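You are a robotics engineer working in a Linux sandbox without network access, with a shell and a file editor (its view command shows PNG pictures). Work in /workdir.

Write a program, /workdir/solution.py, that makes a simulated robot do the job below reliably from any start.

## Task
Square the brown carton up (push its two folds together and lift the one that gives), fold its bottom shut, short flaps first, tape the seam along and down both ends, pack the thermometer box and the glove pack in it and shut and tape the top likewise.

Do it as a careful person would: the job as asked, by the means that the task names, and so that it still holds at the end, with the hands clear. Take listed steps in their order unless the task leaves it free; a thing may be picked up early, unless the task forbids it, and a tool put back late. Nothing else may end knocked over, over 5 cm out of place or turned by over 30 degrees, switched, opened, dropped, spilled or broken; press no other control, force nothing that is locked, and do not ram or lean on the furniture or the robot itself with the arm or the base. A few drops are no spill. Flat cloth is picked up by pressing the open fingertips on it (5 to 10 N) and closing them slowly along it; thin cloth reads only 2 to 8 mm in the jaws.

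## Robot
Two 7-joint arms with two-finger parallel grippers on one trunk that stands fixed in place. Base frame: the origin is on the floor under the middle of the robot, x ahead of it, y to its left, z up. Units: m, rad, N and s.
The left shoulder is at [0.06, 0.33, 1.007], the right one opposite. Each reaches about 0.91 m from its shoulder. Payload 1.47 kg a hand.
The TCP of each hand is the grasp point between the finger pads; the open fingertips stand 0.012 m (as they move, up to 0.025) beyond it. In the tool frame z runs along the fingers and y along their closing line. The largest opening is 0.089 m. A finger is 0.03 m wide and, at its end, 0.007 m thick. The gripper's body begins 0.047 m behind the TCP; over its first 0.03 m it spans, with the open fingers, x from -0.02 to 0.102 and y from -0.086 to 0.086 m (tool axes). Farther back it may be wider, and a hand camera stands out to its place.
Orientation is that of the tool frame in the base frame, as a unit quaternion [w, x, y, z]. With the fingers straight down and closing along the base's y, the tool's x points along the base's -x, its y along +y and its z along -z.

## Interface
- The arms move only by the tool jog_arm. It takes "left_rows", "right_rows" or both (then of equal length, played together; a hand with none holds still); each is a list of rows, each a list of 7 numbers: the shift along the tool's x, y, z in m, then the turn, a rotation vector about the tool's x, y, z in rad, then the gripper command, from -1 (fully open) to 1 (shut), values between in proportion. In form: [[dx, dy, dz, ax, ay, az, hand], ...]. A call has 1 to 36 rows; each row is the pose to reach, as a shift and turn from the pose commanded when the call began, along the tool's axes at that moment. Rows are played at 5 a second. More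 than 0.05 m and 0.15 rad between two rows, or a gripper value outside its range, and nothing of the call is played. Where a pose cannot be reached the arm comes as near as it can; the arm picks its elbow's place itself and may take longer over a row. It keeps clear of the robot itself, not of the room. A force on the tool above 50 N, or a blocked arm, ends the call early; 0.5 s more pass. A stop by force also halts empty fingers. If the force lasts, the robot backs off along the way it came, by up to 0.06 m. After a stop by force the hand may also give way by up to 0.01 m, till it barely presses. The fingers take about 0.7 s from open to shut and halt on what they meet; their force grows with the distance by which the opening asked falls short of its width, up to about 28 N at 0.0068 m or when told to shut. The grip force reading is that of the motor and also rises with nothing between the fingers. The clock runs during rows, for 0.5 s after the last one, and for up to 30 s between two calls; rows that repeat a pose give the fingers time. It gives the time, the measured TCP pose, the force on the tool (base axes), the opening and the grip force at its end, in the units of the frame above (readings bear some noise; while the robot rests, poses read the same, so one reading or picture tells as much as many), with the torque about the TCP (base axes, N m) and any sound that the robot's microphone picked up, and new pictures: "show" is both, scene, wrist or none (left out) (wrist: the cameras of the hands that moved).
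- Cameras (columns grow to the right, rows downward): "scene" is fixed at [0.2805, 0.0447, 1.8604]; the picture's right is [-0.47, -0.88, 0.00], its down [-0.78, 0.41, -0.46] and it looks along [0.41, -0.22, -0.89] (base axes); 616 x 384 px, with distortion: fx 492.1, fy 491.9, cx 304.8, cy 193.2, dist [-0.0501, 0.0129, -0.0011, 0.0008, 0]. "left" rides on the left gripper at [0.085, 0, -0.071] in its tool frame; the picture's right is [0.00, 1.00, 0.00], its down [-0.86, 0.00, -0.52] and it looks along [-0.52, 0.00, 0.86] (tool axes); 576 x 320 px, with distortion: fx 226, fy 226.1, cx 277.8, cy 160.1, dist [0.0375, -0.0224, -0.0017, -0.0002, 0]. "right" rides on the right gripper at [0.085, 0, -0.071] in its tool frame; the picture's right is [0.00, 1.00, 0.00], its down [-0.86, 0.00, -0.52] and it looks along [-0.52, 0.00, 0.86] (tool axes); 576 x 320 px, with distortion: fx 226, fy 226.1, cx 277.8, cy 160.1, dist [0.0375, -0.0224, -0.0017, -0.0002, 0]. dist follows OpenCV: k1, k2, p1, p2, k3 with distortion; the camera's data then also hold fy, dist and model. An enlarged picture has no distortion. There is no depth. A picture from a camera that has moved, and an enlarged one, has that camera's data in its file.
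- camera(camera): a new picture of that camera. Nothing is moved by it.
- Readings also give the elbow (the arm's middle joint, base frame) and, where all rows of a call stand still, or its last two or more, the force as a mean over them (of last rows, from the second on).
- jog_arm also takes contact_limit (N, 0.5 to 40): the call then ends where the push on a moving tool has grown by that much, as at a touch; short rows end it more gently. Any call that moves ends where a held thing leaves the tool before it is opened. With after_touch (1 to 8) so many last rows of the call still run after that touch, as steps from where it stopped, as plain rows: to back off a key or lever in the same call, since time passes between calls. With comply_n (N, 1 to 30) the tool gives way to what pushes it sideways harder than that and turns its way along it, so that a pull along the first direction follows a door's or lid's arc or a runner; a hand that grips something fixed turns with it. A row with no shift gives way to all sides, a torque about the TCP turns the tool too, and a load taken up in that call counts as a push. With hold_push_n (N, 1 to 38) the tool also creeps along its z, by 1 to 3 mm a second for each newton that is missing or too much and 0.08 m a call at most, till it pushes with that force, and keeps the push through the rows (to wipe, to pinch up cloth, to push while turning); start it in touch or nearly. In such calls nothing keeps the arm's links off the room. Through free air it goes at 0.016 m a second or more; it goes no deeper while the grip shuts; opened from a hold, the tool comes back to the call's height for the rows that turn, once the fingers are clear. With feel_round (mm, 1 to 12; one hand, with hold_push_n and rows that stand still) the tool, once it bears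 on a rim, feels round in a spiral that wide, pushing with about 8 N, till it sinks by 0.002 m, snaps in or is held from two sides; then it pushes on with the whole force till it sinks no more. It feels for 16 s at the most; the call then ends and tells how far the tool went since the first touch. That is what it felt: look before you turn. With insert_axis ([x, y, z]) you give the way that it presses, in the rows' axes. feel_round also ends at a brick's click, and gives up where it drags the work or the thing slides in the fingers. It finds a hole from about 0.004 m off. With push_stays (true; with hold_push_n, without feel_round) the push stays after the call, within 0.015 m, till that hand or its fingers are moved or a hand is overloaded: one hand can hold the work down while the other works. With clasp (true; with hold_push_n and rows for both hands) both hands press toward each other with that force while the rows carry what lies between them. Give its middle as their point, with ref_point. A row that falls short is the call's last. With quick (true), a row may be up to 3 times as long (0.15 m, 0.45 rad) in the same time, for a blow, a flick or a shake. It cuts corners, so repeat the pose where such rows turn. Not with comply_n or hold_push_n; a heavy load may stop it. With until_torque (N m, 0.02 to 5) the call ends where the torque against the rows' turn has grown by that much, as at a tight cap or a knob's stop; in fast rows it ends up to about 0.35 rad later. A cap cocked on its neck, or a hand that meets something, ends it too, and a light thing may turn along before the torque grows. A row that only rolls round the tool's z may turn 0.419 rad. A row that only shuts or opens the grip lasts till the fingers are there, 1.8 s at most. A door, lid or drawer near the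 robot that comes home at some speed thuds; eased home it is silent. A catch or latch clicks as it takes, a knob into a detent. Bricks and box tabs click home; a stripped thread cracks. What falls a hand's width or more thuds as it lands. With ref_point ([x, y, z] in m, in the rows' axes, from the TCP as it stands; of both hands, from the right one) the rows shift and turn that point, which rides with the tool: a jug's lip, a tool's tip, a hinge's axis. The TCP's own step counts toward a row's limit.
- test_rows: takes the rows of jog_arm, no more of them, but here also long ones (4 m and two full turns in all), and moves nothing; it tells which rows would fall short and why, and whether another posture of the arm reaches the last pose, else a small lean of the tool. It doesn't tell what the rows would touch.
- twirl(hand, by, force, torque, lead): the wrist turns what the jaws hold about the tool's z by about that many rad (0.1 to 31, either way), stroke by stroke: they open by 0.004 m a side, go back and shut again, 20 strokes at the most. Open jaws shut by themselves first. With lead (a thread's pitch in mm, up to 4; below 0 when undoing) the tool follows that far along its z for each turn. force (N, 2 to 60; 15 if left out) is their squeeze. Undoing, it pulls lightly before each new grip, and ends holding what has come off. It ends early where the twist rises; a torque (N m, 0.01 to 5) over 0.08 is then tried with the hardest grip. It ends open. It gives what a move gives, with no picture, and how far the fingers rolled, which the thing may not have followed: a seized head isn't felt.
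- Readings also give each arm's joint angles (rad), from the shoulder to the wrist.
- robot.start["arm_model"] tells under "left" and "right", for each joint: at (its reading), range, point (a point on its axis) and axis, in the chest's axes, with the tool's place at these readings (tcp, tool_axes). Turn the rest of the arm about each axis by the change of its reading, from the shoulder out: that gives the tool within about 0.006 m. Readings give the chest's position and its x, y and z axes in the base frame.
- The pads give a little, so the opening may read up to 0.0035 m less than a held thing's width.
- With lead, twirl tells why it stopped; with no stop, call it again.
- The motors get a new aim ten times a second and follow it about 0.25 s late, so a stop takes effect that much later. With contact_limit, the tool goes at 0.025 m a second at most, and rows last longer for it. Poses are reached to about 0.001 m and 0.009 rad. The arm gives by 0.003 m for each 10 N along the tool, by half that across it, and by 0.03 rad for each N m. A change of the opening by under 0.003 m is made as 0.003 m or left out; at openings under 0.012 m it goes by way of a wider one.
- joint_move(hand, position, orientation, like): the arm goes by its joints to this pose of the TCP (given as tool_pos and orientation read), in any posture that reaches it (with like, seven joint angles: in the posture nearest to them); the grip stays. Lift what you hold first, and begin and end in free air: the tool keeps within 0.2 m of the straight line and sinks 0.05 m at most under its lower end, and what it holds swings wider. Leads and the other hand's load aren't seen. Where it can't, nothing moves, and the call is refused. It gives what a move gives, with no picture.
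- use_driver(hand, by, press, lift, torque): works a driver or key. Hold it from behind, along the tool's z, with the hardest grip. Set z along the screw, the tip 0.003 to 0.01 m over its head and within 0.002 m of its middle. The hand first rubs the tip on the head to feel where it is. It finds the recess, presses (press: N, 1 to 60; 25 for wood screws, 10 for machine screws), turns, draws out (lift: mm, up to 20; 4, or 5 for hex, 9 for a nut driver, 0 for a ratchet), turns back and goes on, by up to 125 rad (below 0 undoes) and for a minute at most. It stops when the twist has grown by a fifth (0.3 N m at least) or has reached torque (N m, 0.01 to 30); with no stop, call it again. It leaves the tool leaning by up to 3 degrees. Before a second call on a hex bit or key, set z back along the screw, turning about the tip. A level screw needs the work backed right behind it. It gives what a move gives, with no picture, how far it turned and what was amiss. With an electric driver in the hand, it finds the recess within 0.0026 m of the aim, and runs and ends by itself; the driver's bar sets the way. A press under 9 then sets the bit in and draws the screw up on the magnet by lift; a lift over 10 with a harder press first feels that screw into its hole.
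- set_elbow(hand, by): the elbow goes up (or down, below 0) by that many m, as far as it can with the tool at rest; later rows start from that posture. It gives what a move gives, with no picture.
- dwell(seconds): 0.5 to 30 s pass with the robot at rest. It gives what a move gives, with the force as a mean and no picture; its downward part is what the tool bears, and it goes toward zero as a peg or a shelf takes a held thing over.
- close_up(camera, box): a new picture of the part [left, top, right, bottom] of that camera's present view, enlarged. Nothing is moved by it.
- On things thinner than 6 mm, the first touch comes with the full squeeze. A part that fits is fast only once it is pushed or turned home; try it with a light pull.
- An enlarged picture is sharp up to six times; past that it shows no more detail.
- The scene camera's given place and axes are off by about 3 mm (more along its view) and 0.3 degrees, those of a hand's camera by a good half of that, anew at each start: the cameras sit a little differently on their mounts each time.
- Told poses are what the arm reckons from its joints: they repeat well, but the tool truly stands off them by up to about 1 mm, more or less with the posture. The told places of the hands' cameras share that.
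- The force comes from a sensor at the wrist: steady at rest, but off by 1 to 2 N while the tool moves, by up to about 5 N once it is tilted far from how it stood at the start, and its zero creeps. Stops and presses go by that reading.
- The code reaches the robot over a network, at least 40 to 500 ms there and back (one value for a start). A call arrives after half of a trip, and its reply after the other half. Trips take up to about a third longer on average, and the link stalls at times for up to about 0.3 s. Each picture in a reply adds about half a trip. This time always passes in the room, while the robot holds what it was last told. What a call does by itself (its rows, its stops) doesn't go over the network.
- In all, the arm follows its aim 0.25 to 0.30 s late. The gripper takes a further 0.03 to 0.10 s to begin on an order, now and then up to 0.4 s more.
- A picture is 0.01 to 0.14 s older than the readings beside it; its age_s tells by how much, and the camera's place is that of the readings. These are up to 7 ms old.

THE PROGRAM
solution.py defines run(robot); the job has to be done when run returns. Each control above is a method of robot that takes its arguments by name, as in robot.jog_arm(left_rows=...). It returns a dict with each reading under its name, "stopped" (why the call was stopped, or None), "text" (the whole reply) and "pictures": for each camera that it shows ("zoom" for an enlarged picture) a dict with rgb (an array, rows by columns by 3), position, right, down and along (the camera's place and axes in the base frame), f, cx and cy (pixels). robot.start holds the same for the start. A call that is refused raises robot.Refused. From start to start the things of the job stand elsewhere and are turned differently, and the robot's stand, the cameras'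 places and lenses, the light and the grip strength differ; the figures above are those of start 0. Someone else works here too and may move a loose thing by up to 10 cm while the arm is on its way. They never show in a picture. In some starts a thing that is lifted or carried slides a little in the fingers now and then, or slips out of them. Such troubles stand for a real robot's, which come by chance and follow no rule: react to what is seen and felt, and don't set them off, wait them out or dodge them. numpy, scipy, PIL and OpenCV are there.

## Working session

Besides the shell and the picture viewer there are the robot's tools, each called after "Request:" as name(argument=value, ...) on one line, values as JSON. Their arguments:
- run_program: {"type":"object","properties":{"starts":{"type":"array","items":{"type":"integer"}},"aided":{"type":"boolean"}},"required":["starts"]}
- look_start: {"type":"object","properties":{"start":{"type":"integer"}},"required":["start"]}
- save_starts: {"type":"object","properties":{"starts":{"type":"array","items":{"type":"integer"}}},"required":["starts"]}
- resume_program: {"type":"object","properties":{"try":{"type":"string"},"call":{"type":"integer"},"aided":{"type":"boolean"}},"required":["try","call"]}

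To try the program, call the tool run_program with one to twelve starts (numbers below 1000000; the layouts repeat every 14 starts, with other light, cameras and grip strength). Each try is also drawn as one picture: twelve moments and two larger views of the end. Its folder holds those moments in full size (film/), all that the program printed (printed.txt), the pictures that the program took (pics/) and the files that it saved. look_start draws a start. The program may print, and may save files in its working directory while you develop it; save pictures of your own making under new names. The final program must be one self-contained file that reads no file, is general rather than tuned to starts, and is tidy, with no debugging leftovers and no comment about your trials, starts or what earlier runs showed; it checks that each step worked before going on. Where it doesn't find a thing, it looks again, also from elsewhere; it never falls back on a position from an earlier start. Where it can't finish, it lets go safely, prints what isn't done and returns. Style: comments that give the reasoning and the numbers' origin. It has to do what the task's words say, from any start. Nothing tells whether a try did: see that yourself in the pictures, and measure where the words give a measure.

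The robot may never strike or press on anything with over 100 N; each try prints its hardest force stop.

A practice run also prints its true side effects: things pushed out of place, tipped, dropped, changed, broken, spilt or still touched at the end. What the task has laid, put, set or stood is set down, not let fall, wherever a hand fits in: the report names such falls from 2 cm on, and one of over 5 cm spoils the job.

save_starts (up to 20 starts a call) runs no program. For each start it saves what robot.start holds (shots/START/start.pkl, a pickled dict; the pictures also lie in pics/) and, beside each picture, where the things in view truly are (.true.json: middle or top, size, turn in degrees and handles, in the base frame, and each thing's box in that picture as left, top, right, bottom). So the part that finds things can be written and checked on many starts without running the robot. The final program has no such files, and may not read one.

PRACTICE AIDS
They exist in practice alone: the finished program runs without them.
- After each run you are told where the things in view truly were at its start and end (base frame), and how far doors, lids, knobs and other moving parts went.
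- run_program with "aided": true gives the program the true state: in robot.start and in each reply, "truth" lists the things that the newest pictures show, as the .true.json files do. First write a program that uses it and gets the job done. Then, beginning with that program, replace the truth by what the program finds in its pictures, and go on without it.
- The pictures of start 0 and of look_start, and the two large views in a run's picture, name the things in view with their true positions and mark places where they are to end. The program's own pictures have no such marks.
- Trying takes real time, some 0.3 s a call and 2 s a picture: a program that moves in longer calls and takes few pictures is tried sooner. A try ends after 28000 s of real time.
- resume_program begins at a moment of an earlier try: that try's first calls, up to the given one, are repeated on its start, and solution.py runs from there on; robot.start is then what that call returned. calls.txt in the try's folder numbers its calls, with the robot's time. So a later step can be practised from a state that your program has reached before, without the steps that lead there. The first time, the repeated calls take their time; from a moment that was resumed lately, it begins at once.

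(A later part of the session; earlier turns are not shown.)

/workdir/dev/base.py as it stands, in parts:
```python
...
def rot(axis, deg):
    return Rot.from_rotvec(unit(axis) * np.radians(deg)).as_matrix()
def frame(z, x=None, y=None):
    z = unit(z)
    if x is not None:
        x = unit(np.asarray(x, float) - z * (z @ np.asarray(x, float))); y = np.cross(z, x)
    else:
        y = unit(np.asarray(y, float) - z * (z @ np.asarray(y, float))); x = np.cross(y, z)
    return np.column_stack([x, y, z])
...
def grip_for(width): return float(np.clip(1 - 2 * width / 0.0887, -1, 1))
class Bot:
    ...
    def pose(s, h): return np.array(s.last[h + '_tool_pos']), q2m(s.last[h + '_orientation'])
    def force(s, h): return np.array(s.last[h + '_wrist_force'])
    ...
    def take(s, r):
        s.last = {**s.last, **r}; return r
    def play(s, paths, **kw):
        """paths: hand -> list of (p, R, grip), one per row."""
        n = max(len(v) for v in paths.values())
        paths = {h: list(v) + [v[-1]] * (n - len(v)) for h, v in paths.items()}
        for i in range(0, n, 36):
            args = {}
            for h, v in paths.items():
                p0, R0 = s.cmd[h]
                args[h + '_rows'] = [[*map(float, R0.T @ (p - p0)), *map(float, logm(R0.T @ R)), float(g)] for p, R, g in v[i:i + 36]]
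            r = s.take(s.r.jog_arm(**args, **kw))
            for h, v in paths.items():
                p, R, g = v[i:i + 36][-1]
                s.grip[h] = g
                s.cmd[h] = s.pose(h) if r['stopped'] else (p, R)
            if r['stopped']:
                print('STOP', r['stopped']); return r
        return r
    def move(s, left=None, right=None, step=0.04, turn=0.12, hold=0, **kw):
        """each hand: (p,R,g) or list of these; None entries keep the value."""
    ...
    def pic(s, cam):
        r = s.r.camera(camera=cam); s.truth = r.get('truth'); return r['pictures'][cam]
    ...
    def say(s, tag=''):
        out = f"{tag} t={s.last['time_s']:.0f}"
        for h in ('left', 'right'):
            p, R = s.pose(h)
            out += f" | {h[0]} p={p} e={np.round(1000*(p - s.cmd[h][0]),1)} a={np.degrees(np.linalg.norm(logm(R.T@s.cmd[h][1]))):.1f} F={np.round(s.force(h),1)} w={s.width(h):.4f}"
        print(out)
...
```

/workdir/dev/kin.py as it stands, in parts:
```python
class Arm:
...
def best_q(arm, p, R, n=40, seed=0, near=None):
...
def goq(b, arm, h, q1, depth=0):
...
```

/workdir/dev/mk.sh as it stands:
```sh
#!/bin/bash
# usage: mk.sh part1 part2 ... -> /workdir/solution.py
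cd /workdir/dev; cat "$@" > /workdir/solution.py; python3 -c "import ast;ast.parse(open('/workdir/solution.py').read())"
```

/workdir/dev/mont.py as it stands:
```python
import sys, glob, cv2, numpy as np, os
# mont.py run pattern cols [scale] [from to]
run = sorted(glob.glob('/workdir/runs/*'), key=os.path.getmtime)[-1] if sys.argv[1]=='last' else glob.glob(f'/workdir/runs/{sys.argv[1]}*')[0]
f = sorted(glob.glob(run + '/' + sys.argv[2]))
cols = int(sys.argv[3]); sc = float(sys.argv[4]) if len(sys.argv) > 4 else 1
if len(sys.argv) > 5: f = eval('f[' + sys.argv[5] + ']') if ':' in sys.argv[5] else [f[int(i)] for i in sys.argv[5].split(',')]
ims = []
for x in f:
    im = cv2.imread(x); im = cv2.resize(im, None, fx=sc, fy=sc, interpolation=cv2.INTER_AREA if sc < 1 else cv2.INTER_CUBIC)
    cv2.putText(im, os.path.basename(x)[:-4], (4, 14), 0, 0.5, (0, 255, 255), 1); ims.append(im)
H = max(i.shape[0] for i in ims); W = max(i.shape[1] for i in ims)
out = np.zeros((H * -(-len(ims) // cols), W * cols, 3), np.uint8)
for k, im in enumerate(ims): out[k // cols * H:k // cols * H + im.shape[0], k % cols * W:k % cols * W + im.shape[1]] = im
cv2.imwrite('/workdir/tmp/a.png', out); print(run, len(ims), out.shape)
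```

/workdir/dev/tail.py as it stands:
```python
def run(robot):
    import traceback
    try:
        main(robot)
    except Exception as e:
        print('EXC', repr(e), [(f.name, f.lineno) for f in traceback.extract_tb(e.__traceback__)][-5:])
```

View /workdir/tmp/a.png

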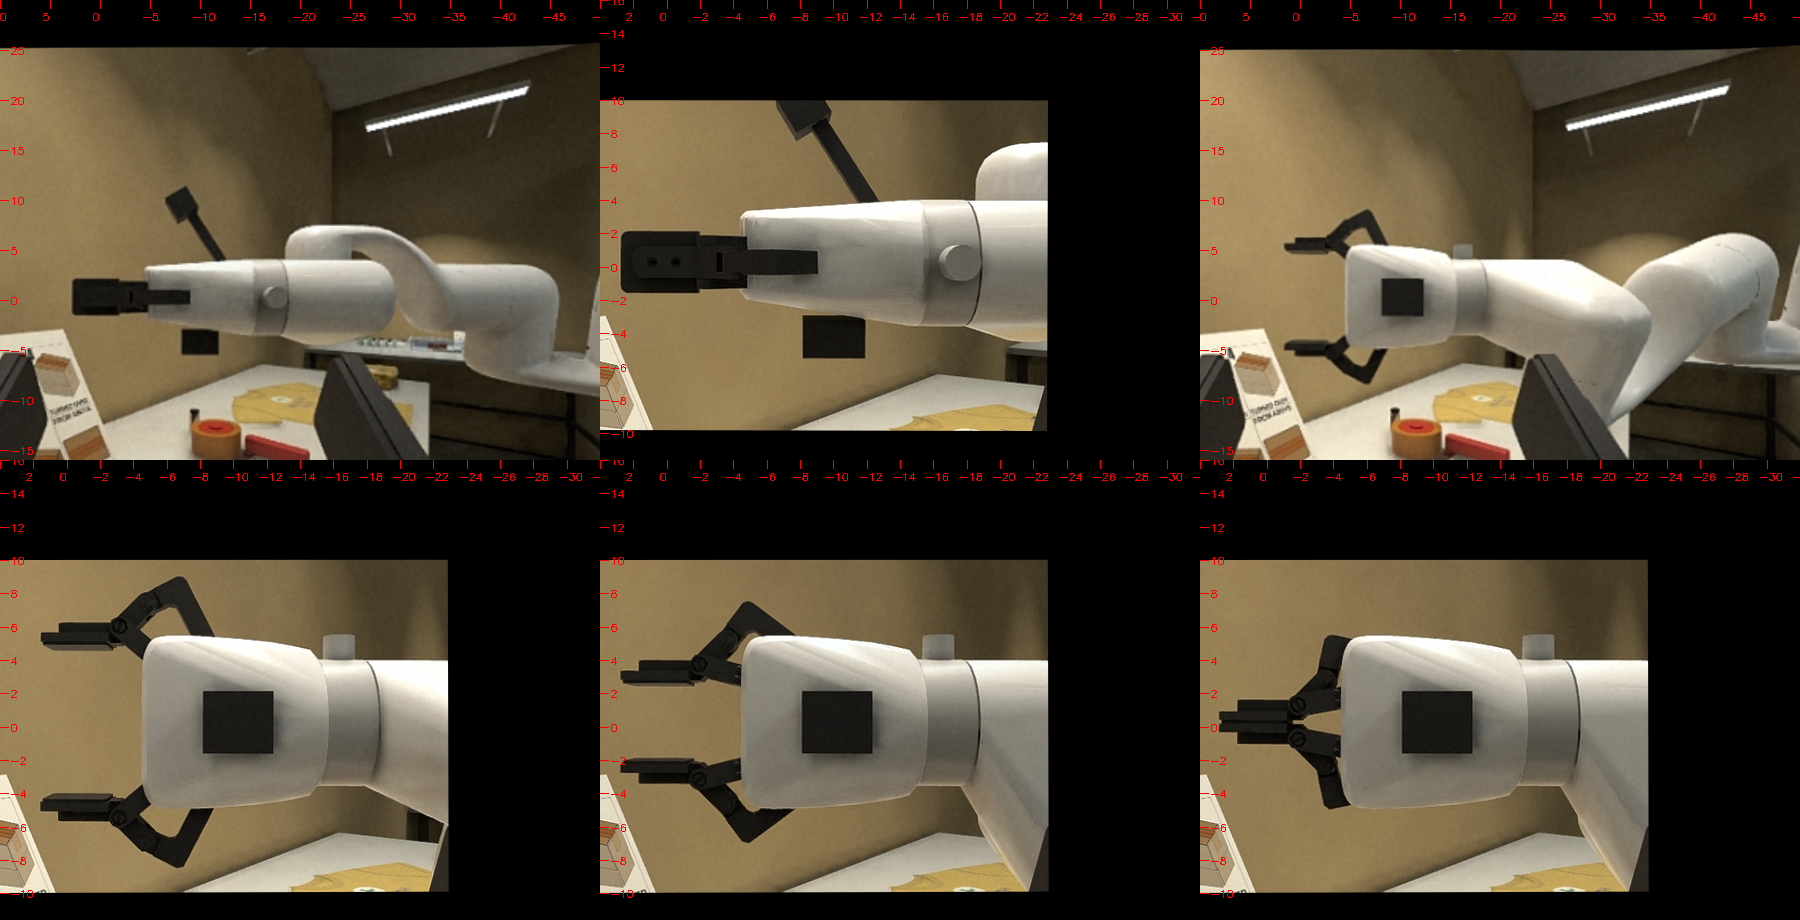

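```bash
cd /workdir/dev; cat > tr.py <<'E'
def truth(r):
    return {t['name'].replace('brown carton ', ''): t for t in (r.get('truth') or [])}
def angles(r):
    T = truth(r); out = ''
    for n, t in sorted(T.items()):
        if 'now' in t: out += ''.join(w[0] if w not in('bottom','top') else w[0].upper() for w in n.split()) + '=%.0f ' % t['now']
    if 'brown carton' in T: t = T['brown carton']; out += f"C={t['centre']} yaw={t['yaw']} tilt={t['tilt']}"
    return out
def sf(b, tag=''):
    print(tag, 'FL', np.round(b.force('left'),1), 'FR', np.round(b.force('right'),1), angles(b.last))
E
cat > e3.py <<'E'
def main(robot):
    b = Bot(robot); A = {h:Arm(robot.start, h) for h in ('left','right')}
    t = truth(robot.start)['brown carton']; C = np.array(t['centre']); C[2] = 0.72
    u = rot(Z, t['yaw']) @ X; v = np.cross(Z, u)
    g = grip_for(0.045)
    tl = np.radians(45)
    RL = frame(-Z*np.cos(tl) + u*np.sin(tl), x=Z)   # camera on the upper side, toward the carton
    RL = frame(-Z*np.cos(tl) + u*np.sin(tl), x=-Z)
    RL = frame(-Z*np.cos(np.radians(30)) + u*np.sin(np.radians(30)), x=-u)
    RR = frame(-Z, x=u)
    # lowest corner of the left fingertips: the one on the camera's side
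    tipL = np.array([0.016, 0, 0.022]); 
    pL = C - 0.105*u - 0.045*u + 0.0015*Z - RL @ tipL
    pR = C + 0.245*u + 0.03*u + 0.0015*Z - RR @ np.array([0,0,0.022])
    for h, p, R in (('left', pL, RL), ('right', pR, RR)):
        q = best_q(A[h], p + 0.15*Z, R); print(q); goq(b, A[h], h, q)
    b.move(left=(pL+0.02*Z, RL, g), right=(pR+0.02*Z, RR, g))
    b.move(right=(pR-0.01*Z,), contact_limit=3, step=0.002); b.say('table')
    b.move(right=(b.cmd['right'][0]+0.002*Z,)); b.say()
    b.move(left=(pL-0.01*Z,), contact_limit=3, step=0.002); b.say('table')
    b.move(left=(b.cmd['left'][0]+0.002*Z,)); b.say()
    b.move(left=(b.cmd['left'][0]+0.012*u,)); sf(b)
    b.pic('scene'); b.pic('left'); b.pic('right')
    r=b.move(right=(b.cmd['right'][0]-0.05*u,), contact_limit=4, step=0.002); b.say('fold'); print(r['text'][:300])
    b.pic('scene'); sf(b)
    p0 = b.cmd['right'][0]
    for a in (10, 20, 40, 60, 80, 90, 100):
        path = []
        a0 = a - (10 if a in (10,20,90,100) else 20)
        for k in np.linspace(a0, a, 6)[1:]:
            k = np.radians(k + 2)
            path.append((p0 + 0.14*((np.cos(k)-1)*u + (np.sin(k)-0.035)*Z), RR, g))
        b.play({'right': path}); sf(b, a)
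    b.pic('scene'); sf(b); b.pic('left'); b.pic('right')
    for d in (0.02,0.02,0.02,0.04):
        b.move(right=(b.cmd['right'][0]+d*u,), step=0.01); sf(b,'back')
    b.take(robot.dwell(seconds=10)); b.take(robot.camera(camera='scene')); sf(b)
E
./mk.sh base.py kin.py tr.py e3.py tail.py; cat > pr.sh <<'E'
#!/bin/bash
d=$(ls -d /workdir/runs/* | tail -1); echo $d; cut -c1-${1:-250} $d/printed.txt | ${2:-cat}
E
chmod +x pr.sh
```

```text
(no output)
```

Request:
run_program(starts=[6], aided=true)

```text
start 6: the program ran to its end; ended at 62 s after 29 calls; force stops 0; side effects: pc carton left is still touched; picture: runs/008_start6/film.png
truly, at the start (base frame, m): brown carton middle [0.618, -0.161, 0.722], turned -89.0 degrees; thermometer box middle [0.674, 0.044, 0.74], turned -2.0 degrees; brown carton inside top [0.574, -0.162, 0.793], turned -89.0 degrees; glove pack middle [0.681, 0.152, 0.739], turned 1.0 degrees; brown carton back bottom flap middle [0.535, -0.302, 0.731], turned to 0.0 degrees (shut 90.0, open 0.0); brown carton front bottom flap middle [0.532, -0.163, 0.722], turned to 0.0 degrees (shut 90.0, open 0.0); brown carton left bottom flap middle [0.535, -0.127, 0.728], turned to 0.0 degrees (shut 90.0, open 0.0); pleated filter middle [0.65, 0.25, 0.731], turned 180.0 degrees; brown carton back wall middle [0.621, -0.301, 0.731], turned to 178.0 degrees (shut 90.0, open 0.0); brown carton left wall middle [0.617, -0.126, 0.728], turned to 2.0 degrees (shut 90.0, open 0.0); pleated filter middle [0.65, 0.335, 0.731], turned 180.0 degrees; filter cover middle [0.745, 0.243, 0.732], turned 180.0 degrees; brown carton left top flap middle [0.7, -0.124, 0.728], turned to 0.0 degrees (shut 90.0, open 0.0)
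truly, at the end (base frame, m): thermometer box middle [0.674, 0.044, 0.74], turned -2.0 degrees; brown carton inside top [0.574, -0.133, 0.793], turned -89.0 degrees; glove pack middle [0.681, 0.152, 0.739], turned 1.0 degrees; brown carton left wall middle [0.619, -0.098, 0.728], turned to 2.0 degrees (shut 90.0, open 0.0); brown carton left bottom flap middle [0.536, -0.099, 0.728], turned to 0.0 degrees (shut 90.0, open 0.0); brown carton left top flap middle [0.701, -0.097, 0.728], turned to 0.0 degrees (shut 90.0, open 0.0); brown carton front bottom flap middle [0.533, -0.134, 0.722], turned to 0.0 degrees (shut 90.0, open 0.0); brown carton front top flap middle [0.705, -0.132, 0.722], turned to 0.0 degrees (shut 90.0, open 0.0); brown carton right wall middle [0.621, -0.308, 0.724], turned to 2.0 degrees (shut 90.0, open 0.0); brown carton back wall middle [0.621, -0.273, 0.731], turned to 178.0 degrees (shut 90.0, open 0.0); brown carton right bottom flap middle [0.539, -0.309, 0.724], turned to -0.0 degrees (shut 90.0, open 0.0); brown carton right top flap middle [0.704, -0.307, 0.724], turned to -0.0 degrees (shut 90.0, open 0.0); brown carton back bottom flap middle [0.534, -0.274, 0.731], turned to 0.0 degrees (shut 90.0, open 0.0); brown carton back top flap middle [0.707, -0.272, 0.731], turned to 0.0 degrees (shut 90.0, open 0.0); pleated filter middle [0.65, 0.25, 0.731], turned 180.0 degrees; filter cover middle [0.745, 0.243, 0.732], turned 180.0 degrees
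truly, parts that move: brown carton back bottom flap turns from 90 (shut) to 0 (open) degrees: 0 at the start, 0 to 0 on the way, 0 at the end; brown carton front bottom flap turns from 90 (shut) to 0 (open) degrees: 0 at the start, 0 to 0 on the way, 0 at the end; brown carton left bottom flap turns from 90 (shut) to 0 (open) degrees: 0 at the start, 0 to 0 on the way, 0 at the end; brown carton back wall turns from 90 (shut) to 0 (open) degrees: 178 at the start, 178 to 178 on the way, 178 at the end; brown carton left wall turns from 90 (shut) to 0 (open) degrees: 2 at the start, 2 to 2 on the way, 2 at the end; brown carton left top flap turns from 90 (shut) to 0 (open) degrees: 0 at the start, 0 to 0 on the way, 0 at the end; brown carton front top flap turns from 90 (shut) to 0 (open) degrees: 0 at the start, 0 to 0 on the way, 0 at the end; brown carton back top flap turns from 90 (shut) to 0 (open) degrees: 0 at the start, 0 to 0 on the way, 0 at the end
 l p=[ 0.6154 -0.0141  0.7484] e=[0. 0. 0.] a=0.0 F=[0.1 0.1 0.4] w=0.0449 | r p=[ 0.6233 -0.4359  0.7453] e=[0.  0.  0.2] a=0.1 F=[ 0.1 -0.1  0.2] w=0.0452
 t=22 | l p=[ 0.6156 -0.0142  0.751 ] e=[ 0.2 -0.1  0.6] a=0.2 F=[ 0.3 -0.1 -0.4] w=0.0449 | r p=[ 0.6233 -0.4359  0.7453] e=[0.  0.  0.2] a=0.1 F=[ 0.2 -0.1  0.2] w=0.0452
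 FL [0.1 0.  0.1] FR [ 0.3 -0.1  0.3] bBf=0 bTf=0 bw=178 fBf=0 fTf=0 lBf=0 lTf=0 lw=2 C=[0.618, -0.161, 0.722] yaw=-89.0 tilt=0
STOP stopped in row 25 (right hand): the force on the tool changed by as much as was asked; the commanded pose now lies on the row's line, as far along as the tool got
fold t=30 | l p=[ 0.616 -0.024  0.752] e=[0.4 2.1 1.6] a=0.1 F=[0.3 0.6 0.6] w=0.0449 | r p=[ 0.6227 -0.3925  0.7453] e=[0. 0. 0.] a=0.0 F=[ 0.1 -0.5  0.2] w=0.0452
time_s: 30.2
left_tool_pos: [0.616, -0.024, 0.752]
left_orientation: [0.185, 0.677, 0.689, -0.18]
left_wrist_force: [0.3, 0.6, 0.6]
left_torque: [0.01, 0.07, -0.03]
left_grip_width: 0.0449
left_grasp_force: 0.1
left_joint angles: [0.279, 0.819, 0.237, 1.616, 0.578, 0.562, 1.541]
left_elbow: [0.2959,
 FL [0.3 0.6 0.6] FR [ 0.1 -0.5  0.2] bBf=0 bTf=0 bw=178 fBf=0 fTf=0 lBf=0 lTf=0 lw=2 rBf=-0 rTf=-0 rw=2 
10 FL [0.1 0.1 0.9] FR [0.2 0.1 0.2] bBf=0 bTf=0 bw=178 fBf=0 fTf=0 lBf=0 lTf=0 lw=2 rBf=-0 rTf=-0 rw=2 
20 FL [0.1 0.3 0.9] FR [0.3 0.  0.1] bBf=0 bTf=0 bw=178 fBf=0 fTf=0 lBf=0 lTf=0 lw=2 rBf=-0 rTf=-0 rw=2 
40 FL [0.3 0.  0.5] FR [ 0.1 -0.3  0.4] bBf=0 bTf=0 bw=178 fBf=0 fTf=0 lBf=0 lTf=0 lw=2 rBf=-0 rTf=-0 rw=2 
60 FL [0.3 0.  0.5] FR [-0.2 -0.1  0.1] bBf=0 bTf=0 bw=178 fBf=0 fTf=0 lBf=0 lTf=0 lw=2 rBf=-0 rTf=-0 rw=2 
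80 FL [0.2 0.  0.6] FR [0.1 0.1 0. ] bBf=0 bTf=0 bw=178 fBf=0 fTf=0 lBf=0 lTf=0 lw=2 rBf=-0 rTf=-0 rw=2 
90 FL [0.2 0.  0.6] FR [-0.1  0.   0.3] bBf=0 bTf=0 bw=178 fBf=0 fTf=0 lBf=0 lTf=0 lw=2 rBf=-0 rTf=-0 rw=2 
100 FL [0.2 0.1 0.5] FR [-0.2  0.2  0.2] bBf=0 bTf=0 bw=178 fBf=0 fTf=0 lBf=0 lTf=0 lw=2 rBf=-0 rTf=-0 rw=2 
 FL [0.2 0.1 0.5] FR [-0.2  0.2  0.2] bBf=0 bTf=0 bw=178 fBf=0 fTf=0 lBf=0 lTf=0 lw=2 rBf=-0 rTf=-0 rw=2 
back FL [0.  0.4 0.9] FR [-0.4  0.3  0.2] bBf=0 bTf=0 bw=178 fBf=0 fTf=0 lBf=0 lTf=0 lw=2 
back FL [0.3 0.3 0.7] FR [ 0.2 -0.1  0. ] bBf=0 bTf=0 bw=178 fBf=0 fTf=0 lBf=0 lTf=0 lw=2 
back FL [0.3 0.3 0.6] FR [0.  0.2 0.2] bBf=0 bTf=0 bw=178 fBf=0 fTf=0 lBf=0 lTf=0 lw=2 
back FL [0.1 0.4 0.7] FR [-0.3  0.1 -0.2] bBf=0 bTf=0 bw=178 fBf=0 fTf=0 lBf=0 lTf=0 lw=2 
 FL [0.1 0.2 0.6] FR [-0.2  0.   0. ] bBf=0 bTf=0 bw=178 fBf=0 fTf=0 lBf=0 lTf=0 lw=2
```

```bash
cd /workdir/dev; ./pr.sh 250 "head -24"; python3 mont.py last 'pics/*.png' 3 1 3:
```

```text
/workdir/runs/008_start6
[0.2452 0.5463 0.2291 1.6212 0.4926 0.8105 1.7047]
[-0.1031  0.4112 -0.0958  1.7162  0.045   1.0164  1.3383]
STOP stopped in row 12 (right hand): the force on the tool changed by as much as was asked; the commanded pose now lies on the row's line, as far along as the tool got
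table t=17 | l p=[ 0.6152 -0.0142  0.7685] e=[-0.2 -0.3 -0.1] a=0.2 F=[ 0.3 -0.4  0.1] w=0.0449 | r p=[ 0.6233 -0.4359  0.7431] e=[0. 0. 0.] a=0.0 F=[0.2 0.1 0.6] w=0.0452
 t=18 | l p=[ 0.6152 -0.0142  0.7685] e=[-0.2 -0.3 -0.1] a=0.2 F=[ 0.3 -0.4  0. ] w=0.0449 | r p=[ 0.6231 -0.4359  0.7453] e=[-0.2  0.   0.2] a=0.1 F=[ 0.1 -0.1  0.1] w=0.0452
STOP stopped in row 13 (left hand): the force on the tool changed by as much as was asked; the commanded pose now lies on the row's line, as far along as the tool got
table t=21 | l p=[ 0.6154 -0.0141  0.7484] e=[0. 0. 0.] a=0.0 F=[0.1 0.1 0.4] w=0.0449 | r p=[ 0.6233 -0.4359  0.7453] e=[0.  0.  0.2] a=0.1 F=[ 0.1 -0.1  0.2] w=0.0452
 t=22 | l p=[ 0.6156 -0.0142  0.751 ] e=[ 0.2 -0.1  0.6] a=0.2 F=[ 0.3 -0.1 -0.4] w=0.0449 | r p=[ 0.6233 -0.4359  0.7453] e=[0.  0.  0.2] a=0.1 F=[ 0.2 -0.1  0.2] w=0.0452
 FL [0.1 0.  0.1] FR [ 0.3 -0.1  0.3] bBf=0 bTf=0 bw=178 fBf=0 fTf=0 lBf=0 lTf=0 lw=2 C=[0.618, -0.161, 0.722] yaw=-89.0 tilt=0
STOP stopped in row 25 (right hand): the force on the tool changed by as much as was asked; the commanded pose now lies on the row's line, as far along as the tool got
fold t=30 | l p=[ 0.616 -0.024  0.752] e=[0.4 2.1 1.6] a=0.1 F=[0.3 0.6 0.6] w=0.0449 | r p=[ 0.6227 -0.3925  0.7453] e=[0. 0. 0.] a=0.0 F=[ 0.1 -0.5  0.2] w=0.0452
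time_s: 30.2
left_tool_pos: [0.616, -0.024, 0.752]
left_orientation: [0.185, 0.677, 0.689, -0.18]
left_wrist_force: [0.3, 0.6, 0.6]
left_torque: [0.01, 0.07, -0.03]
left_grip_width: 0.0449
left_grasp_force: 0.1
left_joint angles: [0.279, 0.819, 0.237, 1.616, 0.578, 0.562, 1.541]
left_elbow: [0.2959,
 FL [0.3 0.6 0.6] FR [ 0.1 -0.5  0.2] bBf=0 bTf=0 bw=178 fBf=0 fTf=0 lBf=0 lTf=0 lw=2 rBf=-0 rTf=-0 rw=2 
10 FL [0.1 0.1 0.9] FR [0.2 0.1 0.2] bBf=0 bTf=0 bw=178 fBf=0 fTf=0 lBf=0 lTf=0 lw=2 rBf=-0 rTf=-0 rw=2 
20 FL [0.1 0.3 0.9] FR [0.3 0.  0.1] bBf=0 bTf=0 bw=178 fBf=0 fTf=0 lBf=0 lTf=0 lw=2 rBf=-0 rTf=-0 rw=2 
40 FL [0.3 0.  0.5] FR [ 0.1 -0.3  0.4] bBf=0 bTf=0 bw=178 fBf=0 fTf=0 lBf=0 lTf=0 lw=2 rBf=-0 rTf=-0 rw=2 
/workdir/runs/008_start6 8 (1152, 1848, 3)
```

View /workdir/tmp/a.png

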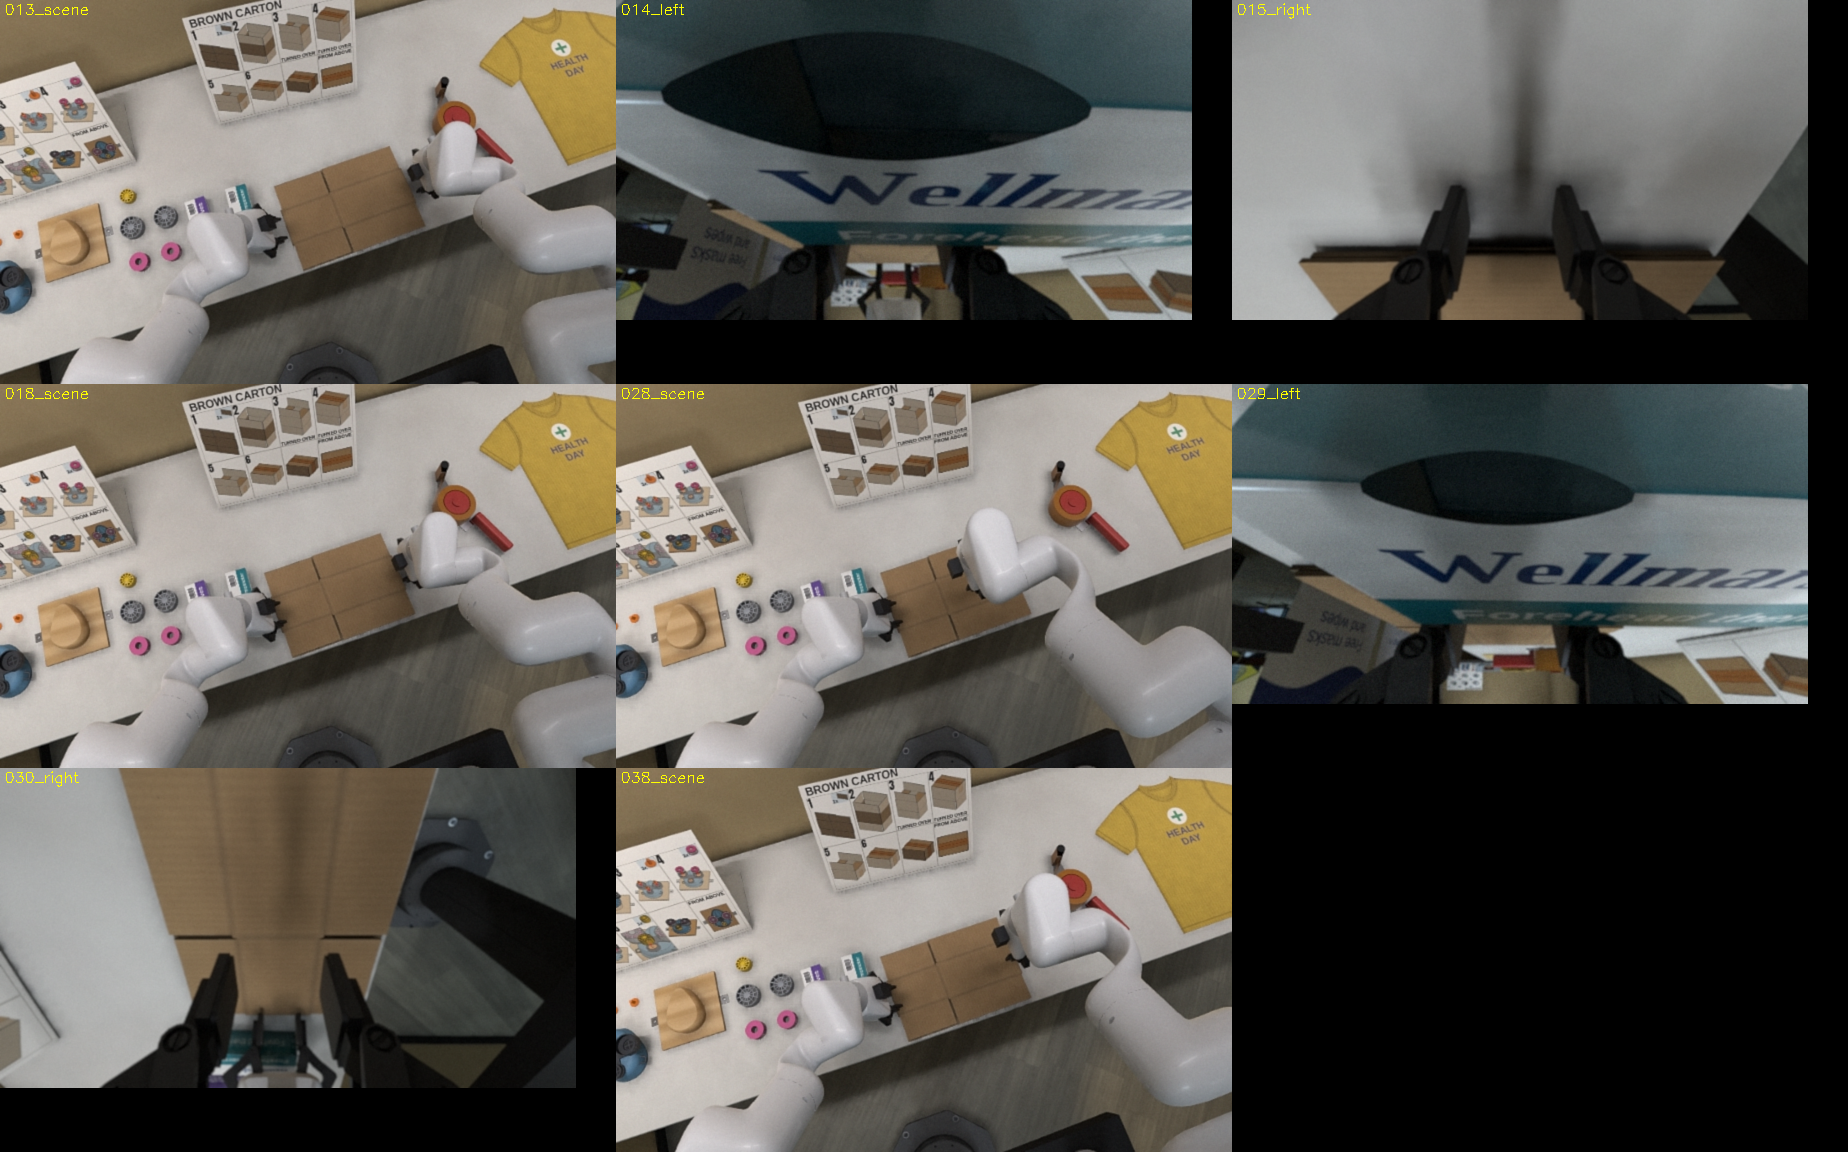

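```bash
cd /workdir/dev; cat > e3.py <<'E'
def main(robot):
    b = Bot(robot); A = {h:Arm(robot.start, h) for h in ('left','right')}
    t = truth(robot.start)['brown carton']; C = np.array(t['centre']); C[2] = 0.72
    u = rot(Z, t['yaw']) @ X; v = np.cross(Z, u)
    g = grip_for(0.045)
    tl = np.radians(22)
    RL = frame(-Z*np.cos(tl) + u*np.sin(tl), x=-u)
    RR = frame(-Z, x=u)
    tipL = np.array([0.016, 0, 0.022]); 
    pL = C - 0.105*u - 0.04*u + 0.0005*Z - RL @ tipL
    pR = C + 0.245*u + 0.03*u + 0.0015*Z - RR @ np.array([0,0,0.022])
    for h, p, R in (('left', pL, RL), ('right', pR, RR)):
        q = best_q(A[h], p + 0.15*Z, R); goq(b, A[h], h, q)
    b.move(left=(pL+0.02*Z, RL, g), right=(pR+0.02*Z, RR, g))
    b.move(left=(pL-0.01*Z,), contact_limit=3, step=0.002); print(b.cmd['left'][0]-pL)
    b.move(left=(b.cmd['left'][0]+0.0005*Z,), right=(pR,))
    b.move(left=(b.cmd['left'][0]+0.008*u,))
    r=b.move(right=(b.cmd['right'][0]-0.05*u,), contact_limit=4, step=0.002); b.say('fold')
    b.move(right=(b.cmd['right'][0]-0.002*u,)); sf(b)
    b.pic('right')
    p0 = b.cmd['right'][0]; a0=0
    for a in (3, 6, 10, 20, 40, 60, 80, 90, 100):
        path = []
        for k in np.linspace(a0, a, 6)[1:]:
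            k = np.radians(k + 2)
            path.append((p0 + 0.14*((np.cos(k)-1)*u + (np.sin(k)-0.035)*Z*(0.97)), RR, g))
        b.play({'right': path+[path[-1]]*2}); sf(b, a); a0=a
    b.pic('scene'); b.pic('right')
    for d in (0.02,0.02,0.02,0.04):
        b.move(right=(b.cmd['right'][0]+d*u,), step=0.01, hold=2); sf(b,'back')
    b.take(robot.dwell(seconds=10)); b.take(robot.camera(camera='scene')); sf(b)
E
sed -i "s/STOP', r\['stopped'\])/STOP', r['stopped'][:70])/" base.py; ./mk.sh base.py kin.py tr.py e3.py tail.py
```

```text
(no output)
```

Request:
run_program(starts=[10], aided=true)

```text
start 10: the program ran to its end; ended at 61 s after 26 calls; force stops 0; side effects: pc carton left is still touched; picture: runs/009_start10/film.png
truly, at the start (base frame, m): brown carton middle [0.604, -0.16, 0.722], turned -90.0 degrees; thermometer box middle [0.718, 0.023, 0.74], turned 9.0 degrees; brown carton inside top [0.56, -0.16, 0.793], turned -90.0 degrees; glove pack middle [0.602, 0.13, 0.739], turned 18.0 degrees; pleated filter middle [0.65, 0.25, 0.731], turned 180.0 degrees; brown carton back bottom flap middle [0.517, -0.3, 0.731], turned to 0.0 degrees (shut 90.0, open 0.0); brown carton back wall middle [0.604, -0.3, 0.731], turned to 178.0 degrees (shut 90.0, open 0.0); pleated filter middle [0.65, 0.335, 0.731], turned 180.0 degrees; brown carton front bottom flap middle [0.518, -0.16, 0.722], turned to 0.0 degrees (shut 90.0, open 0.0); filter cover middle [0.745, 0.243, 0.732], turned 180.0 degrees; brown carton left bottom flap middle [0.522, -0.125, 0.728], turned to 0.0 degrees (shut 90.0, open 0.0); brown carton left wall middle [0.604, -0.125, 0.728], turned to 2.0 degrees (shut 90.0, open 0.0); filter cover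 middle [0.745, 0.335, 0.732], turned 180.0 degrees; brown carton back top flap middle [0.69, -0.3, 0.731], turned to 0.0 degrees (shut 90.0, open 0.0); brown carton front top flap middle [0.69, -0.16, 0.722], turned to 0.0 degrees (shut 90.0, open 0.0); brown carton left top flap middle [0.687, -0.125, 0.728], turned to 0.0 degrees (shut 90.0, open 0.0)
truly, at the end (base frame, m): brown carton middle [0.608, -0.033, 0.722], turned -92.0 degrees; thermometer box middle [0.723, 0.097, 0.74], turned -3.0 degrees; brown carton inside top [0.564, -0.032, 0.793], turned -92.0 degrees; glove pack middle [0.599, 0.141, 0.739], turned 24.0 degrees; brown carton left wall middle [0.609, 0.002, 0.728], turned to 2.0 degrees (shut 90.0, open 0.0); brown carton left top flap middle [0.692, -0.001, 0.728], turned to 0.4 degrees (shut 90.0, open 0.0); brown carton left bottom flap middle [0.527, 0.004, 0.728], turned to 0.3 degrees (shut 90.0, open 0.0); brown carton front top flap middle [0.694, -0.036, 0.722], turned to 0.0 degrees (shut 90.0, open 0.0); brown carton front bottom flap middle [0.522, -0.031, 0.722], turned to 0.1 degrees (shut 90.0, open 0.0); brown carton back wall middle [0.604, -0.173, 0.731], turned to 178.0 degrees (shut 90.0, open 0.0); brown carton back top flap middle [0.691, -0.176, 0.73], turned to 0.3 degrees (shut 90.0, open 0.0); brown carton back bottom flap middle [0.518, -0.171, 0.73], turned to 0.3 degrees (shut 90.0, open 0.0); brown carton right wall middle [0.603, -0.209, 0.724], turned to 2.0 degrees (shut 90.0, open 0.0); brown carton right top flap middle [0.686, -0.211, 0.724], turned to 0.1 degrees (shut 90.0, open 0.0); brown carton right bottom flap middle [0.521, -0.206, 0.724], turned to 0.0 degrees (shut 90.0, open 0.0); pleated filter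 middle [0.65, 0.25, 0.731], turned 180.0 degrees
truly, parts that move: brown carton back bottom flap turns from 90 (shut) to 0 (open) degrees: 0 at the start, 0 to 0.3 on the way, 0.3 at the end; brown carton back wall turns from 90 (shut) to 0 (open) degrees: 178 at the start, 178 to 178 on the way, 178 at the end; brown carton front bottom flap turns from 90 (shut) to 0 (open) degrees: 0 at the start, 0 to 0.1 on the way, 0.1 at the end; brown carton left bottom flap turns from 90 (shut) to 0 (open) degrees: 0 at the start, 0 to 0.3 on the way, 0.3 at the end; brown carton left wall turns from 90 (shut) to 0 (open) degrees: 2 at the start, 2 to 2 on the way, 2 at the end; brown carton back top flap turns from 90 (shut) to 0 (open) degrees: 0 at the start, 0 to 0.3 on the way, 0.3 at the end; brown carton front top flap turns from 90 (shut) to 0 (open) degrees: 0 at the start, -0.3 to 0 on the way, 0 at the end; brown carton left top flap turns from 90 (shut) to 0 (open) degrees: 0 at the start, 0 to 0.6 on the way, 0.4 at the end
y as mu
fold t=23 | l p=[ 0.6044 -0.0287  0.7515] e=[0.2 1.5 1.3] a=0.0 F=[-0.1  0.3  0.8] w=0.0451 | r p=[ 0.6038 -0.396   0.7441] e=[0. 0. 0.] a=0.0 F=[ 0.  -0.1 -0.2] w=0.0451
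 FL [-0.3 -0.2  0.7] FR [ 0.2 -0.9  0.9] bBf=0 bTf=0 bw=178 fBf=0 fTf=0 lBf=0 lTf=0 lw=2 C=[0.605, -0.136, 0.722] yaw=-90.0 tilt=0
3 FL [0.2 1.  0.6] FR [-0.1 -0.6 -0.3] bBf=0 bTf=0 bw=178 fBf=0 fTf=0 lBf=0 lTf=0 lw=2 rBf=-0 rTf=-0 rw=2 C=[0.605, -0.135, 0.722] yaw=-90.0 tilt=0
6 FL [0.  2.  1.1] FR [ 0.3 -2.7 -0.5] bBf=0 bTf=0 bw=178 fBf=0 fTf=0 lBf=0 lTf=0 lw=2 rBf=-0 rTf=-0 rw=2 C=[0.605, -0.135, 0.724] yaw=-90.0 tilt=1
10 FL [0.  2.4 1.2] FR [ 0.  -3.3 -0.4] bBf=0 bTf=0 bw=178 fBf=0 fTf=0 lBf=0 lTf=0 lw=2 rBf=-0 rTf=-0 rw=2 C=[0.605, -0.134, 0.727] yaw=-90.0 tilt=3
20 FL [0.  3.5 2.5] FR [ 0.2 -5.4  0.2] bBf=0 bTf=0 bw=178 fBf=0 fTf=0 lBf=0 lTf=0 lw=2 rBf=-0 rTf=-0 rw=2 C=[0.605, -0.131, 0.734] yaw=-91.0 tilt=6
40 FL [0.  7.4 6.9] FR [ -0.2 -11.3   2. ] bBf=0 bTf=0 bw=178 fBf=0 fTf=0 lBf=0 lTf=0 lw=2 rBf=-0 rTf=-0 rw=2 C=[0.607, -0.116, 0.746] yaw=-91.0 tilt=13
60 FL [ 0.3 15.1 12.6] FR [ -0.8 -22.6   5.7] bBf=0 bTf=0 bw=178 fBf=0 fTf=0 lBf=0 lTf=0 lw=2 rBf=-0 rTf=-0 rw=2 C=[0.61, -0.095, 0.755] yaw=-91.0 tilt=19
80 FL [ 1.6 16.6 13. ] FR [ -0.2 -21.3   3.6] bBf=0 bTf=0 bw=178 fBf=0 fTf=-0 lBf=0 lTf=0 lw=2 rBf=-0 rTf=-0 rw=2 C=[0.611, -0.051, 0.759] yaw=-92.0 tilt=21
STOP stopped in row 4 (left hand): the held thing left the tool; the comman
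90 FL [0.5 0.1 0.7] FR [ 0.  -1.  -0.2] bBf=0 bTf=0 bw=178 fBf=-0 fTf=-0 lBf=0 lTf=1 lw=2 rBf=-0 rTf=-0 rw=2 C=[0.609, -0.027, 0.757] yaw=-91.0 tilt=19
100 FL [ 0.3 -0.2  2.5] FR [-0.1 -0.1 -0.1] bBf=0 bTf=0 bw=178 fBf=0 fTf=-0 lBf=0 lTf=0 lw=2 rBf=0 rTf=0 rw=2 C=[0.608, -0.033, 0.722] yaw=-92.0 tilt=0
back FL [ 0.3 -0.2  2.6] FR [-0.1 -0.1 -0.1] bBf=0 bTf=0 bw=178 fBf=0 fTf=-0 lBf=0 lTf=0 lw=2 rBf=0 rTf=0 rw=2 C=[0.608, -0.033, 0.722] yaw=-92.0 tilt=0
back FL [ 0.4 -0.3  2.6] FR [-0.1  0.  -0.1] bBf=0 bTf=0 bw=178 fBf=0 fTf=0 lBf=0 lTf=0 lw=2 rBf=0 rTf=0 rw=2 C=[0.608, -0.033, 0.722] yaw=-92.0 tilt=0
back FL [ 0.3 -0.2  2.8] FR [-0.1  0.   0.1] bBf=0 bTf=0 bw=178 fBf=0 fTf=0 lBf=0 lTf=0 lw=2 rBf=0 rTf=0 rw=2 C=[0.608, -0.033, 0.722] yaw=-92.0 tilt=0
back FL [0.6 0.  2.8] FR [ 0.  -0.1  0. ] bBf=0 bTf=0 bw=178 fBf=0 fTf=0 lBf=0 lTf=0 lw=2 rBf=0 rTf=0 rw=2 C=[0.608, -0.033, 0.722] yaw=-92.0 tilt=0
 FL [ 0.3 -0.1  2.7] FR [0.  0.  0.1] bBf=0 bTf=0 bw=178 fBf=0 fTf=0 lBf=0 lTf=0 lw=2 rBf=0 rTf=0 rw=2 C=[0.608, -0.033, 0.722] yaw=-92.0 tilt=0
```

```bash
cd /workdir/dev; cat > e3.py <<'E'
def main(robot):
    b = Bot(robot); A = {h:Arm(robot.start, h) for h in ('left','right')}
    t = truth(robot.start)['brown carton']; C = np.array(t['centre']); C[2] = 0.72
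    u = rot(Z, t['yaw']) @ X; v = np.cross(Z, u)
    g = grip_for(0.045)
    RL = frame(-Z, x=-u)
    RR = frame(-Z, x=u)
    pL = C - 0.105*u - 0.025*u + 0.0245*Z
    pR = C + 0.245*u + 0.025*u + 0.0245*Z
    for h, p, R in (('left', pL, RL), ('right', pR, RR)):
        q = best_q(A[h], p + 0.15*Z, R); goq(b, A[h], h, q)
    b.move(left=(pL+0.02*Z, RL, g), right=(pR+0.02*Z, RR, g))
    b.move(left=(pL,), right=(pR,))
    b.move(left=(b.cmd['left'][0]+0.008*u,))
    r=b.move(right=(b.cmd['right'][0]-0.05*u,), contact_limit=4, step=0.002); print((b.cmd['right'][0]-b.cmd['left'][0])@u)
    b.move(right=(b.cmd['right'][0]-0.003*u,), hold=2); sf(b)
    b.move(right=(b.cmd['right'][0]+0.008*Z,), hold=2, step=0.003); sf(b)
    for k in range(14):
        b.move(right=(b.cmd['right'][0]-0.001*u+0.001*Z,), hold=2); sf(b,k)
        if b.force('right')@u>38: break
E
sed -i "s/if 'now' in t: out/if 'now' in t and (abs(t['now'])>0.9 or 'wall' in n): out/" tr.py;  ./mk.sh base.py kin.py tr.py e3.py tail.py
```

```text
(no output)
```

Request:
run_program(starts=[6], aided=true)

```text
start 6: the program ran to its end; ended at 43 s after 22 calls; force stops 0; side effects: pc carton is still touched; pc carton right is still touched; pc carton left is still touched; picture: runs/010_start6/film.png
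truly, at the start (base frame, m): brown carton middle [0.618, -0.161, 0.722], turned -89.0 degrees; thermometer box middle [0.674, 0.044, 0.74], turned -2.0 degrees; brown carton inside top [0.574, -0.162, 0.793], turned -89.0 degrees; glove pack middle [0.681, 0.152, 0.739], turned 1.0 degrees; brown carton back bottom flap middle [0.535, -0.302, 0.731], turned to 0.0 degrees (shut 90.0, open 0.0); brown carton front bottom flap middle [0.532, -0.163, 0.722], turned to 0.0 degrees (shut 90.0, open 0.0); brown carton left bottom flap middle [0.535, -0.127, 0.728], turned to 0.0 degrees (shut 90.0, open 0.0); pleated filter middle [0.65, 0.25, 0.731], turned 180.0 degrees; brown carton back wall middle [0.621, -0.301, 0.731], turned to 178.0 degrees (shut 90.0, open 0.0); brown carton left wall middle [0.617, -0.126, 0.728], turned to 2.0 degrees (shut 90.0, open 0.0); pleated filter middle [0.65, 0.335, 0.731], turned 180.0 degrees; filter cover middle [0.745, 0.243, 0.732], turned 180.0 degrees; brown carton left top flap middle [0.7, -0.124, 0.728], turned to 0.0 degrees (shut 90.0, open 0.0)
truly, at the end (base frame, m): brown carton middle [0.62, -0.151, 0.728], turned -89.0 degrees; thermometer box middle [0.674, 0.044, 0.74], turned -2.0 degrees; brown carton inside top [0.575, -0.147, 0.8], turned -89.0 degrees; glove pack middle [0.681, 0.152, 0.739], turned 1.0 degrees; brown carton left wall middle [0.619, -0.115, 0.732], turned to 2.0 degrees (shut 90.0, open 0.0); brown carton right wall middle [0.622, -0.325, 0.742], turned to 2.0 degrees (shut 90.0, open 0.0); brown carton left bottom flap middle [0.537, -0.116, 0.732], turned to 0.0 degrees (shut 90.0, open 0.0); brown carton left top flap middle [0.702, -0.114, 0.732], turned to 0.0 degrees (shut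 90.0, open 0.0); brown carton right bottom flap middle [0.539, -0.326, 0.742], turned to -0.0 degrees (shut 90.0, open 0.0); brown carton right top flap middle [0.704, -0.324, 0.742], turned to -0.0 degrees (shut 90.0, open 0.0); brown carton back wall middle [0.621, -0.29, 0.746], turned to 178.0 degrees (shut 90.0, open 0.0); brown carton front bottom flap middle [0.533, -0.152, 0.728], turned to 0.0 degrees (shut 90.0, open 0.0); brown carton front top flap middle [0.706, -0.15, 0.728], turned to -0.0 degrees (shut 90.0, open 0.0); brown carton back bottom flap middle [0.535, -0.291, 0.746], turned to 0.0 degrees (shut 90.0, open 0.0); brown carton back top flap middle [0.707, -0.289, 0.746], turned to 0.0 degrees (shut 90.0, open 0.0); red tape gun middle [0.717, -0.617, 0.749], turned 21.0 degrees
truly, parts that move: brown carton back bottom flap turns from 90 (shut) to 0 (open) degrees: 0 at the start, 0 to 0 on the way, 0 at the end; brown carton front bottom flap turns from 90 (shut) to 0 (open) degrees: 0 at the start, 0 to 0 on the way, 0 at the end; brown carton left bottom flap turns from 90 (shut) to 0 (open) degrees: 0 at the start, 0 to 0 on the way, 0 at the end; brown carton back wall turns from 90 (shut) to 0 (open) degrees: 178 at the start, 178 to 178 on the way, 178 at the end; brown carton left wall turns from 90 (shut) to 0 (open) degrees: 2 at the start, 2 to 2 on the way, 2 at the end; brown carton left top flap turns from 90 (shut) to 0 (open) degrees: 0 at the start, 0 to 0 on the way, 0 at the end; brown carton front top flap turns from 90 (shut) to 0 (open) degrees: 0 at the start, 0 to 0 on the way, -0 at the end; brown carton back top flap turns from 90 (shut) to 0 (open) degrees: 0 at the start, 0 to 0 on the way, 0 at the end
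STOP stopped in row 10 (right hand): the force on the tool changed by as mu
0.3773413976430382
 FL [0.  2.5 0.2] FR [ 0.2 -3.1  0.5] bw=178 lw=2 C=[0.619, -0.156, 0.722] yaw=-89.0 tilt=0
 FL [-0.3  2.9  0.3] FR [ 0.2 -2.6 -0.1] bw=178 lw=2 C=[0.619, -0.156, 0.724] yaw=-89.0 tilt=1
0 FL [-0.2  2.9  0.4] FR [-0.1 -3.7 -0.3] bw=178 lw=2 C=[0.619, -0.156, 0.724] yaw=-89.0 tilt=1
1 FL [-0.3  3.7  0.7] FR [ 0.2 -4.5 -0.3] bw=178 lw=2 C=[0.619, -0.155, 0.724] yaw=-89.0 tilt=1
2 FL [-0.5  4.   0.7] FR [ 0.5 -4.6 -0.3] bw=178 lw=2 C=[0.619, -0.155, 0.725] yaw=-89.0 tilt=2
3 FL [-0.5  4.5  0.8] FR [ 0.6 -5.1 -0.2] bw=178 lw=2 C=[0.619, -0.154, 0.725] yaw=-89.0 tilt=2
4 FL [-0.5  5.3  1.1] FR [ 0.5 -5.9 -0.3] bw=178 lw=2 C=[0.619, -0.154, 0.726] yaw=-89.0 tilt=2
5 FL [-0.6  5.7  1.3] FR [ 0.2 -6.5  0.1] bw=178 lw=2 C=[0.619, -0.153, 0.726] yaw=-89.0 tilt=2
6 FL [-0.7  6.3  1.4] FR [ 0.6 -7.3  0.1] bw=178 lw=2 C=[0.619, -0.153, 0.726] yaw=-89.0 tilt=2
7 FL [-0.9  6.6  1.6] FR [ 0.4 -7.7  0. ] bw=178 lw=2 C=[0.619, -0.153, 0.727] yaw=-89.0 tilt=3
8 FL [-0.9  7.2  1.7] FR [ 0.9 -8.5  0. ] bw=178 lw=2 C=[0.619, -0.152, 0.727] yaw=-89.0 tilt=3
9 FL [-1.1  7.4  1.8] FR [ 0.8 -8.9  0.3] bw=178 lw=2 C=[0.619, -0.152, 0.727] yaw=-89.0 tilt=3
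10 FL [-1.   7.9  1.9] FR [ 0.6 -9.5  0.3] bw=178 lw=2 C=[0.62, -0.152, 0.727] yaw=-89.0 tilt=3
11 FL [-1.1  8.5  2.2] FR [  0.5 -10.4   0.4] bw=178 lw=2 C=[0.62, -0.151, 0.728] yaw=-89.0 tilt=3
12 FL [-1.1  8.9  2.3] FR [  0.6 -10.4   0.3] bw=178 lw=2 C=[0.62, -0.151, 0.728] yaw=-89.0 tilt=3
13 FL [-1.2  9.1  2.3] FR [  0.7 -10.8   0.4] bw=178 lw=2 C=[0.62, -0.151, 0.728] yaw=-89.0 tilt=4
```

```bash
cd /workdir/dev; cat > e4.py <<'E'
def main(robot):
    b = Bot(robot)
    u = rot(Z, -89) @ X
    for k in range(10):
        b.move(right=(b.cmd['right'][0]-0.003*u,), left=(b.cmd['left'][0]+0.003*u,), hold=2); sf(b,k)
        print('   ',[np.round(1000*(b.pose(h)[0]-b.cmd[h][0]),1) for h in ('left','right')])
        if abs(b.force('right')@u)>35: break
    b.pic('right'); b.pic('left'); b.pic('scene')
E
./mk.sh base.py kin.py tr.py e4.py tail.py
```

```text
(no output)
```

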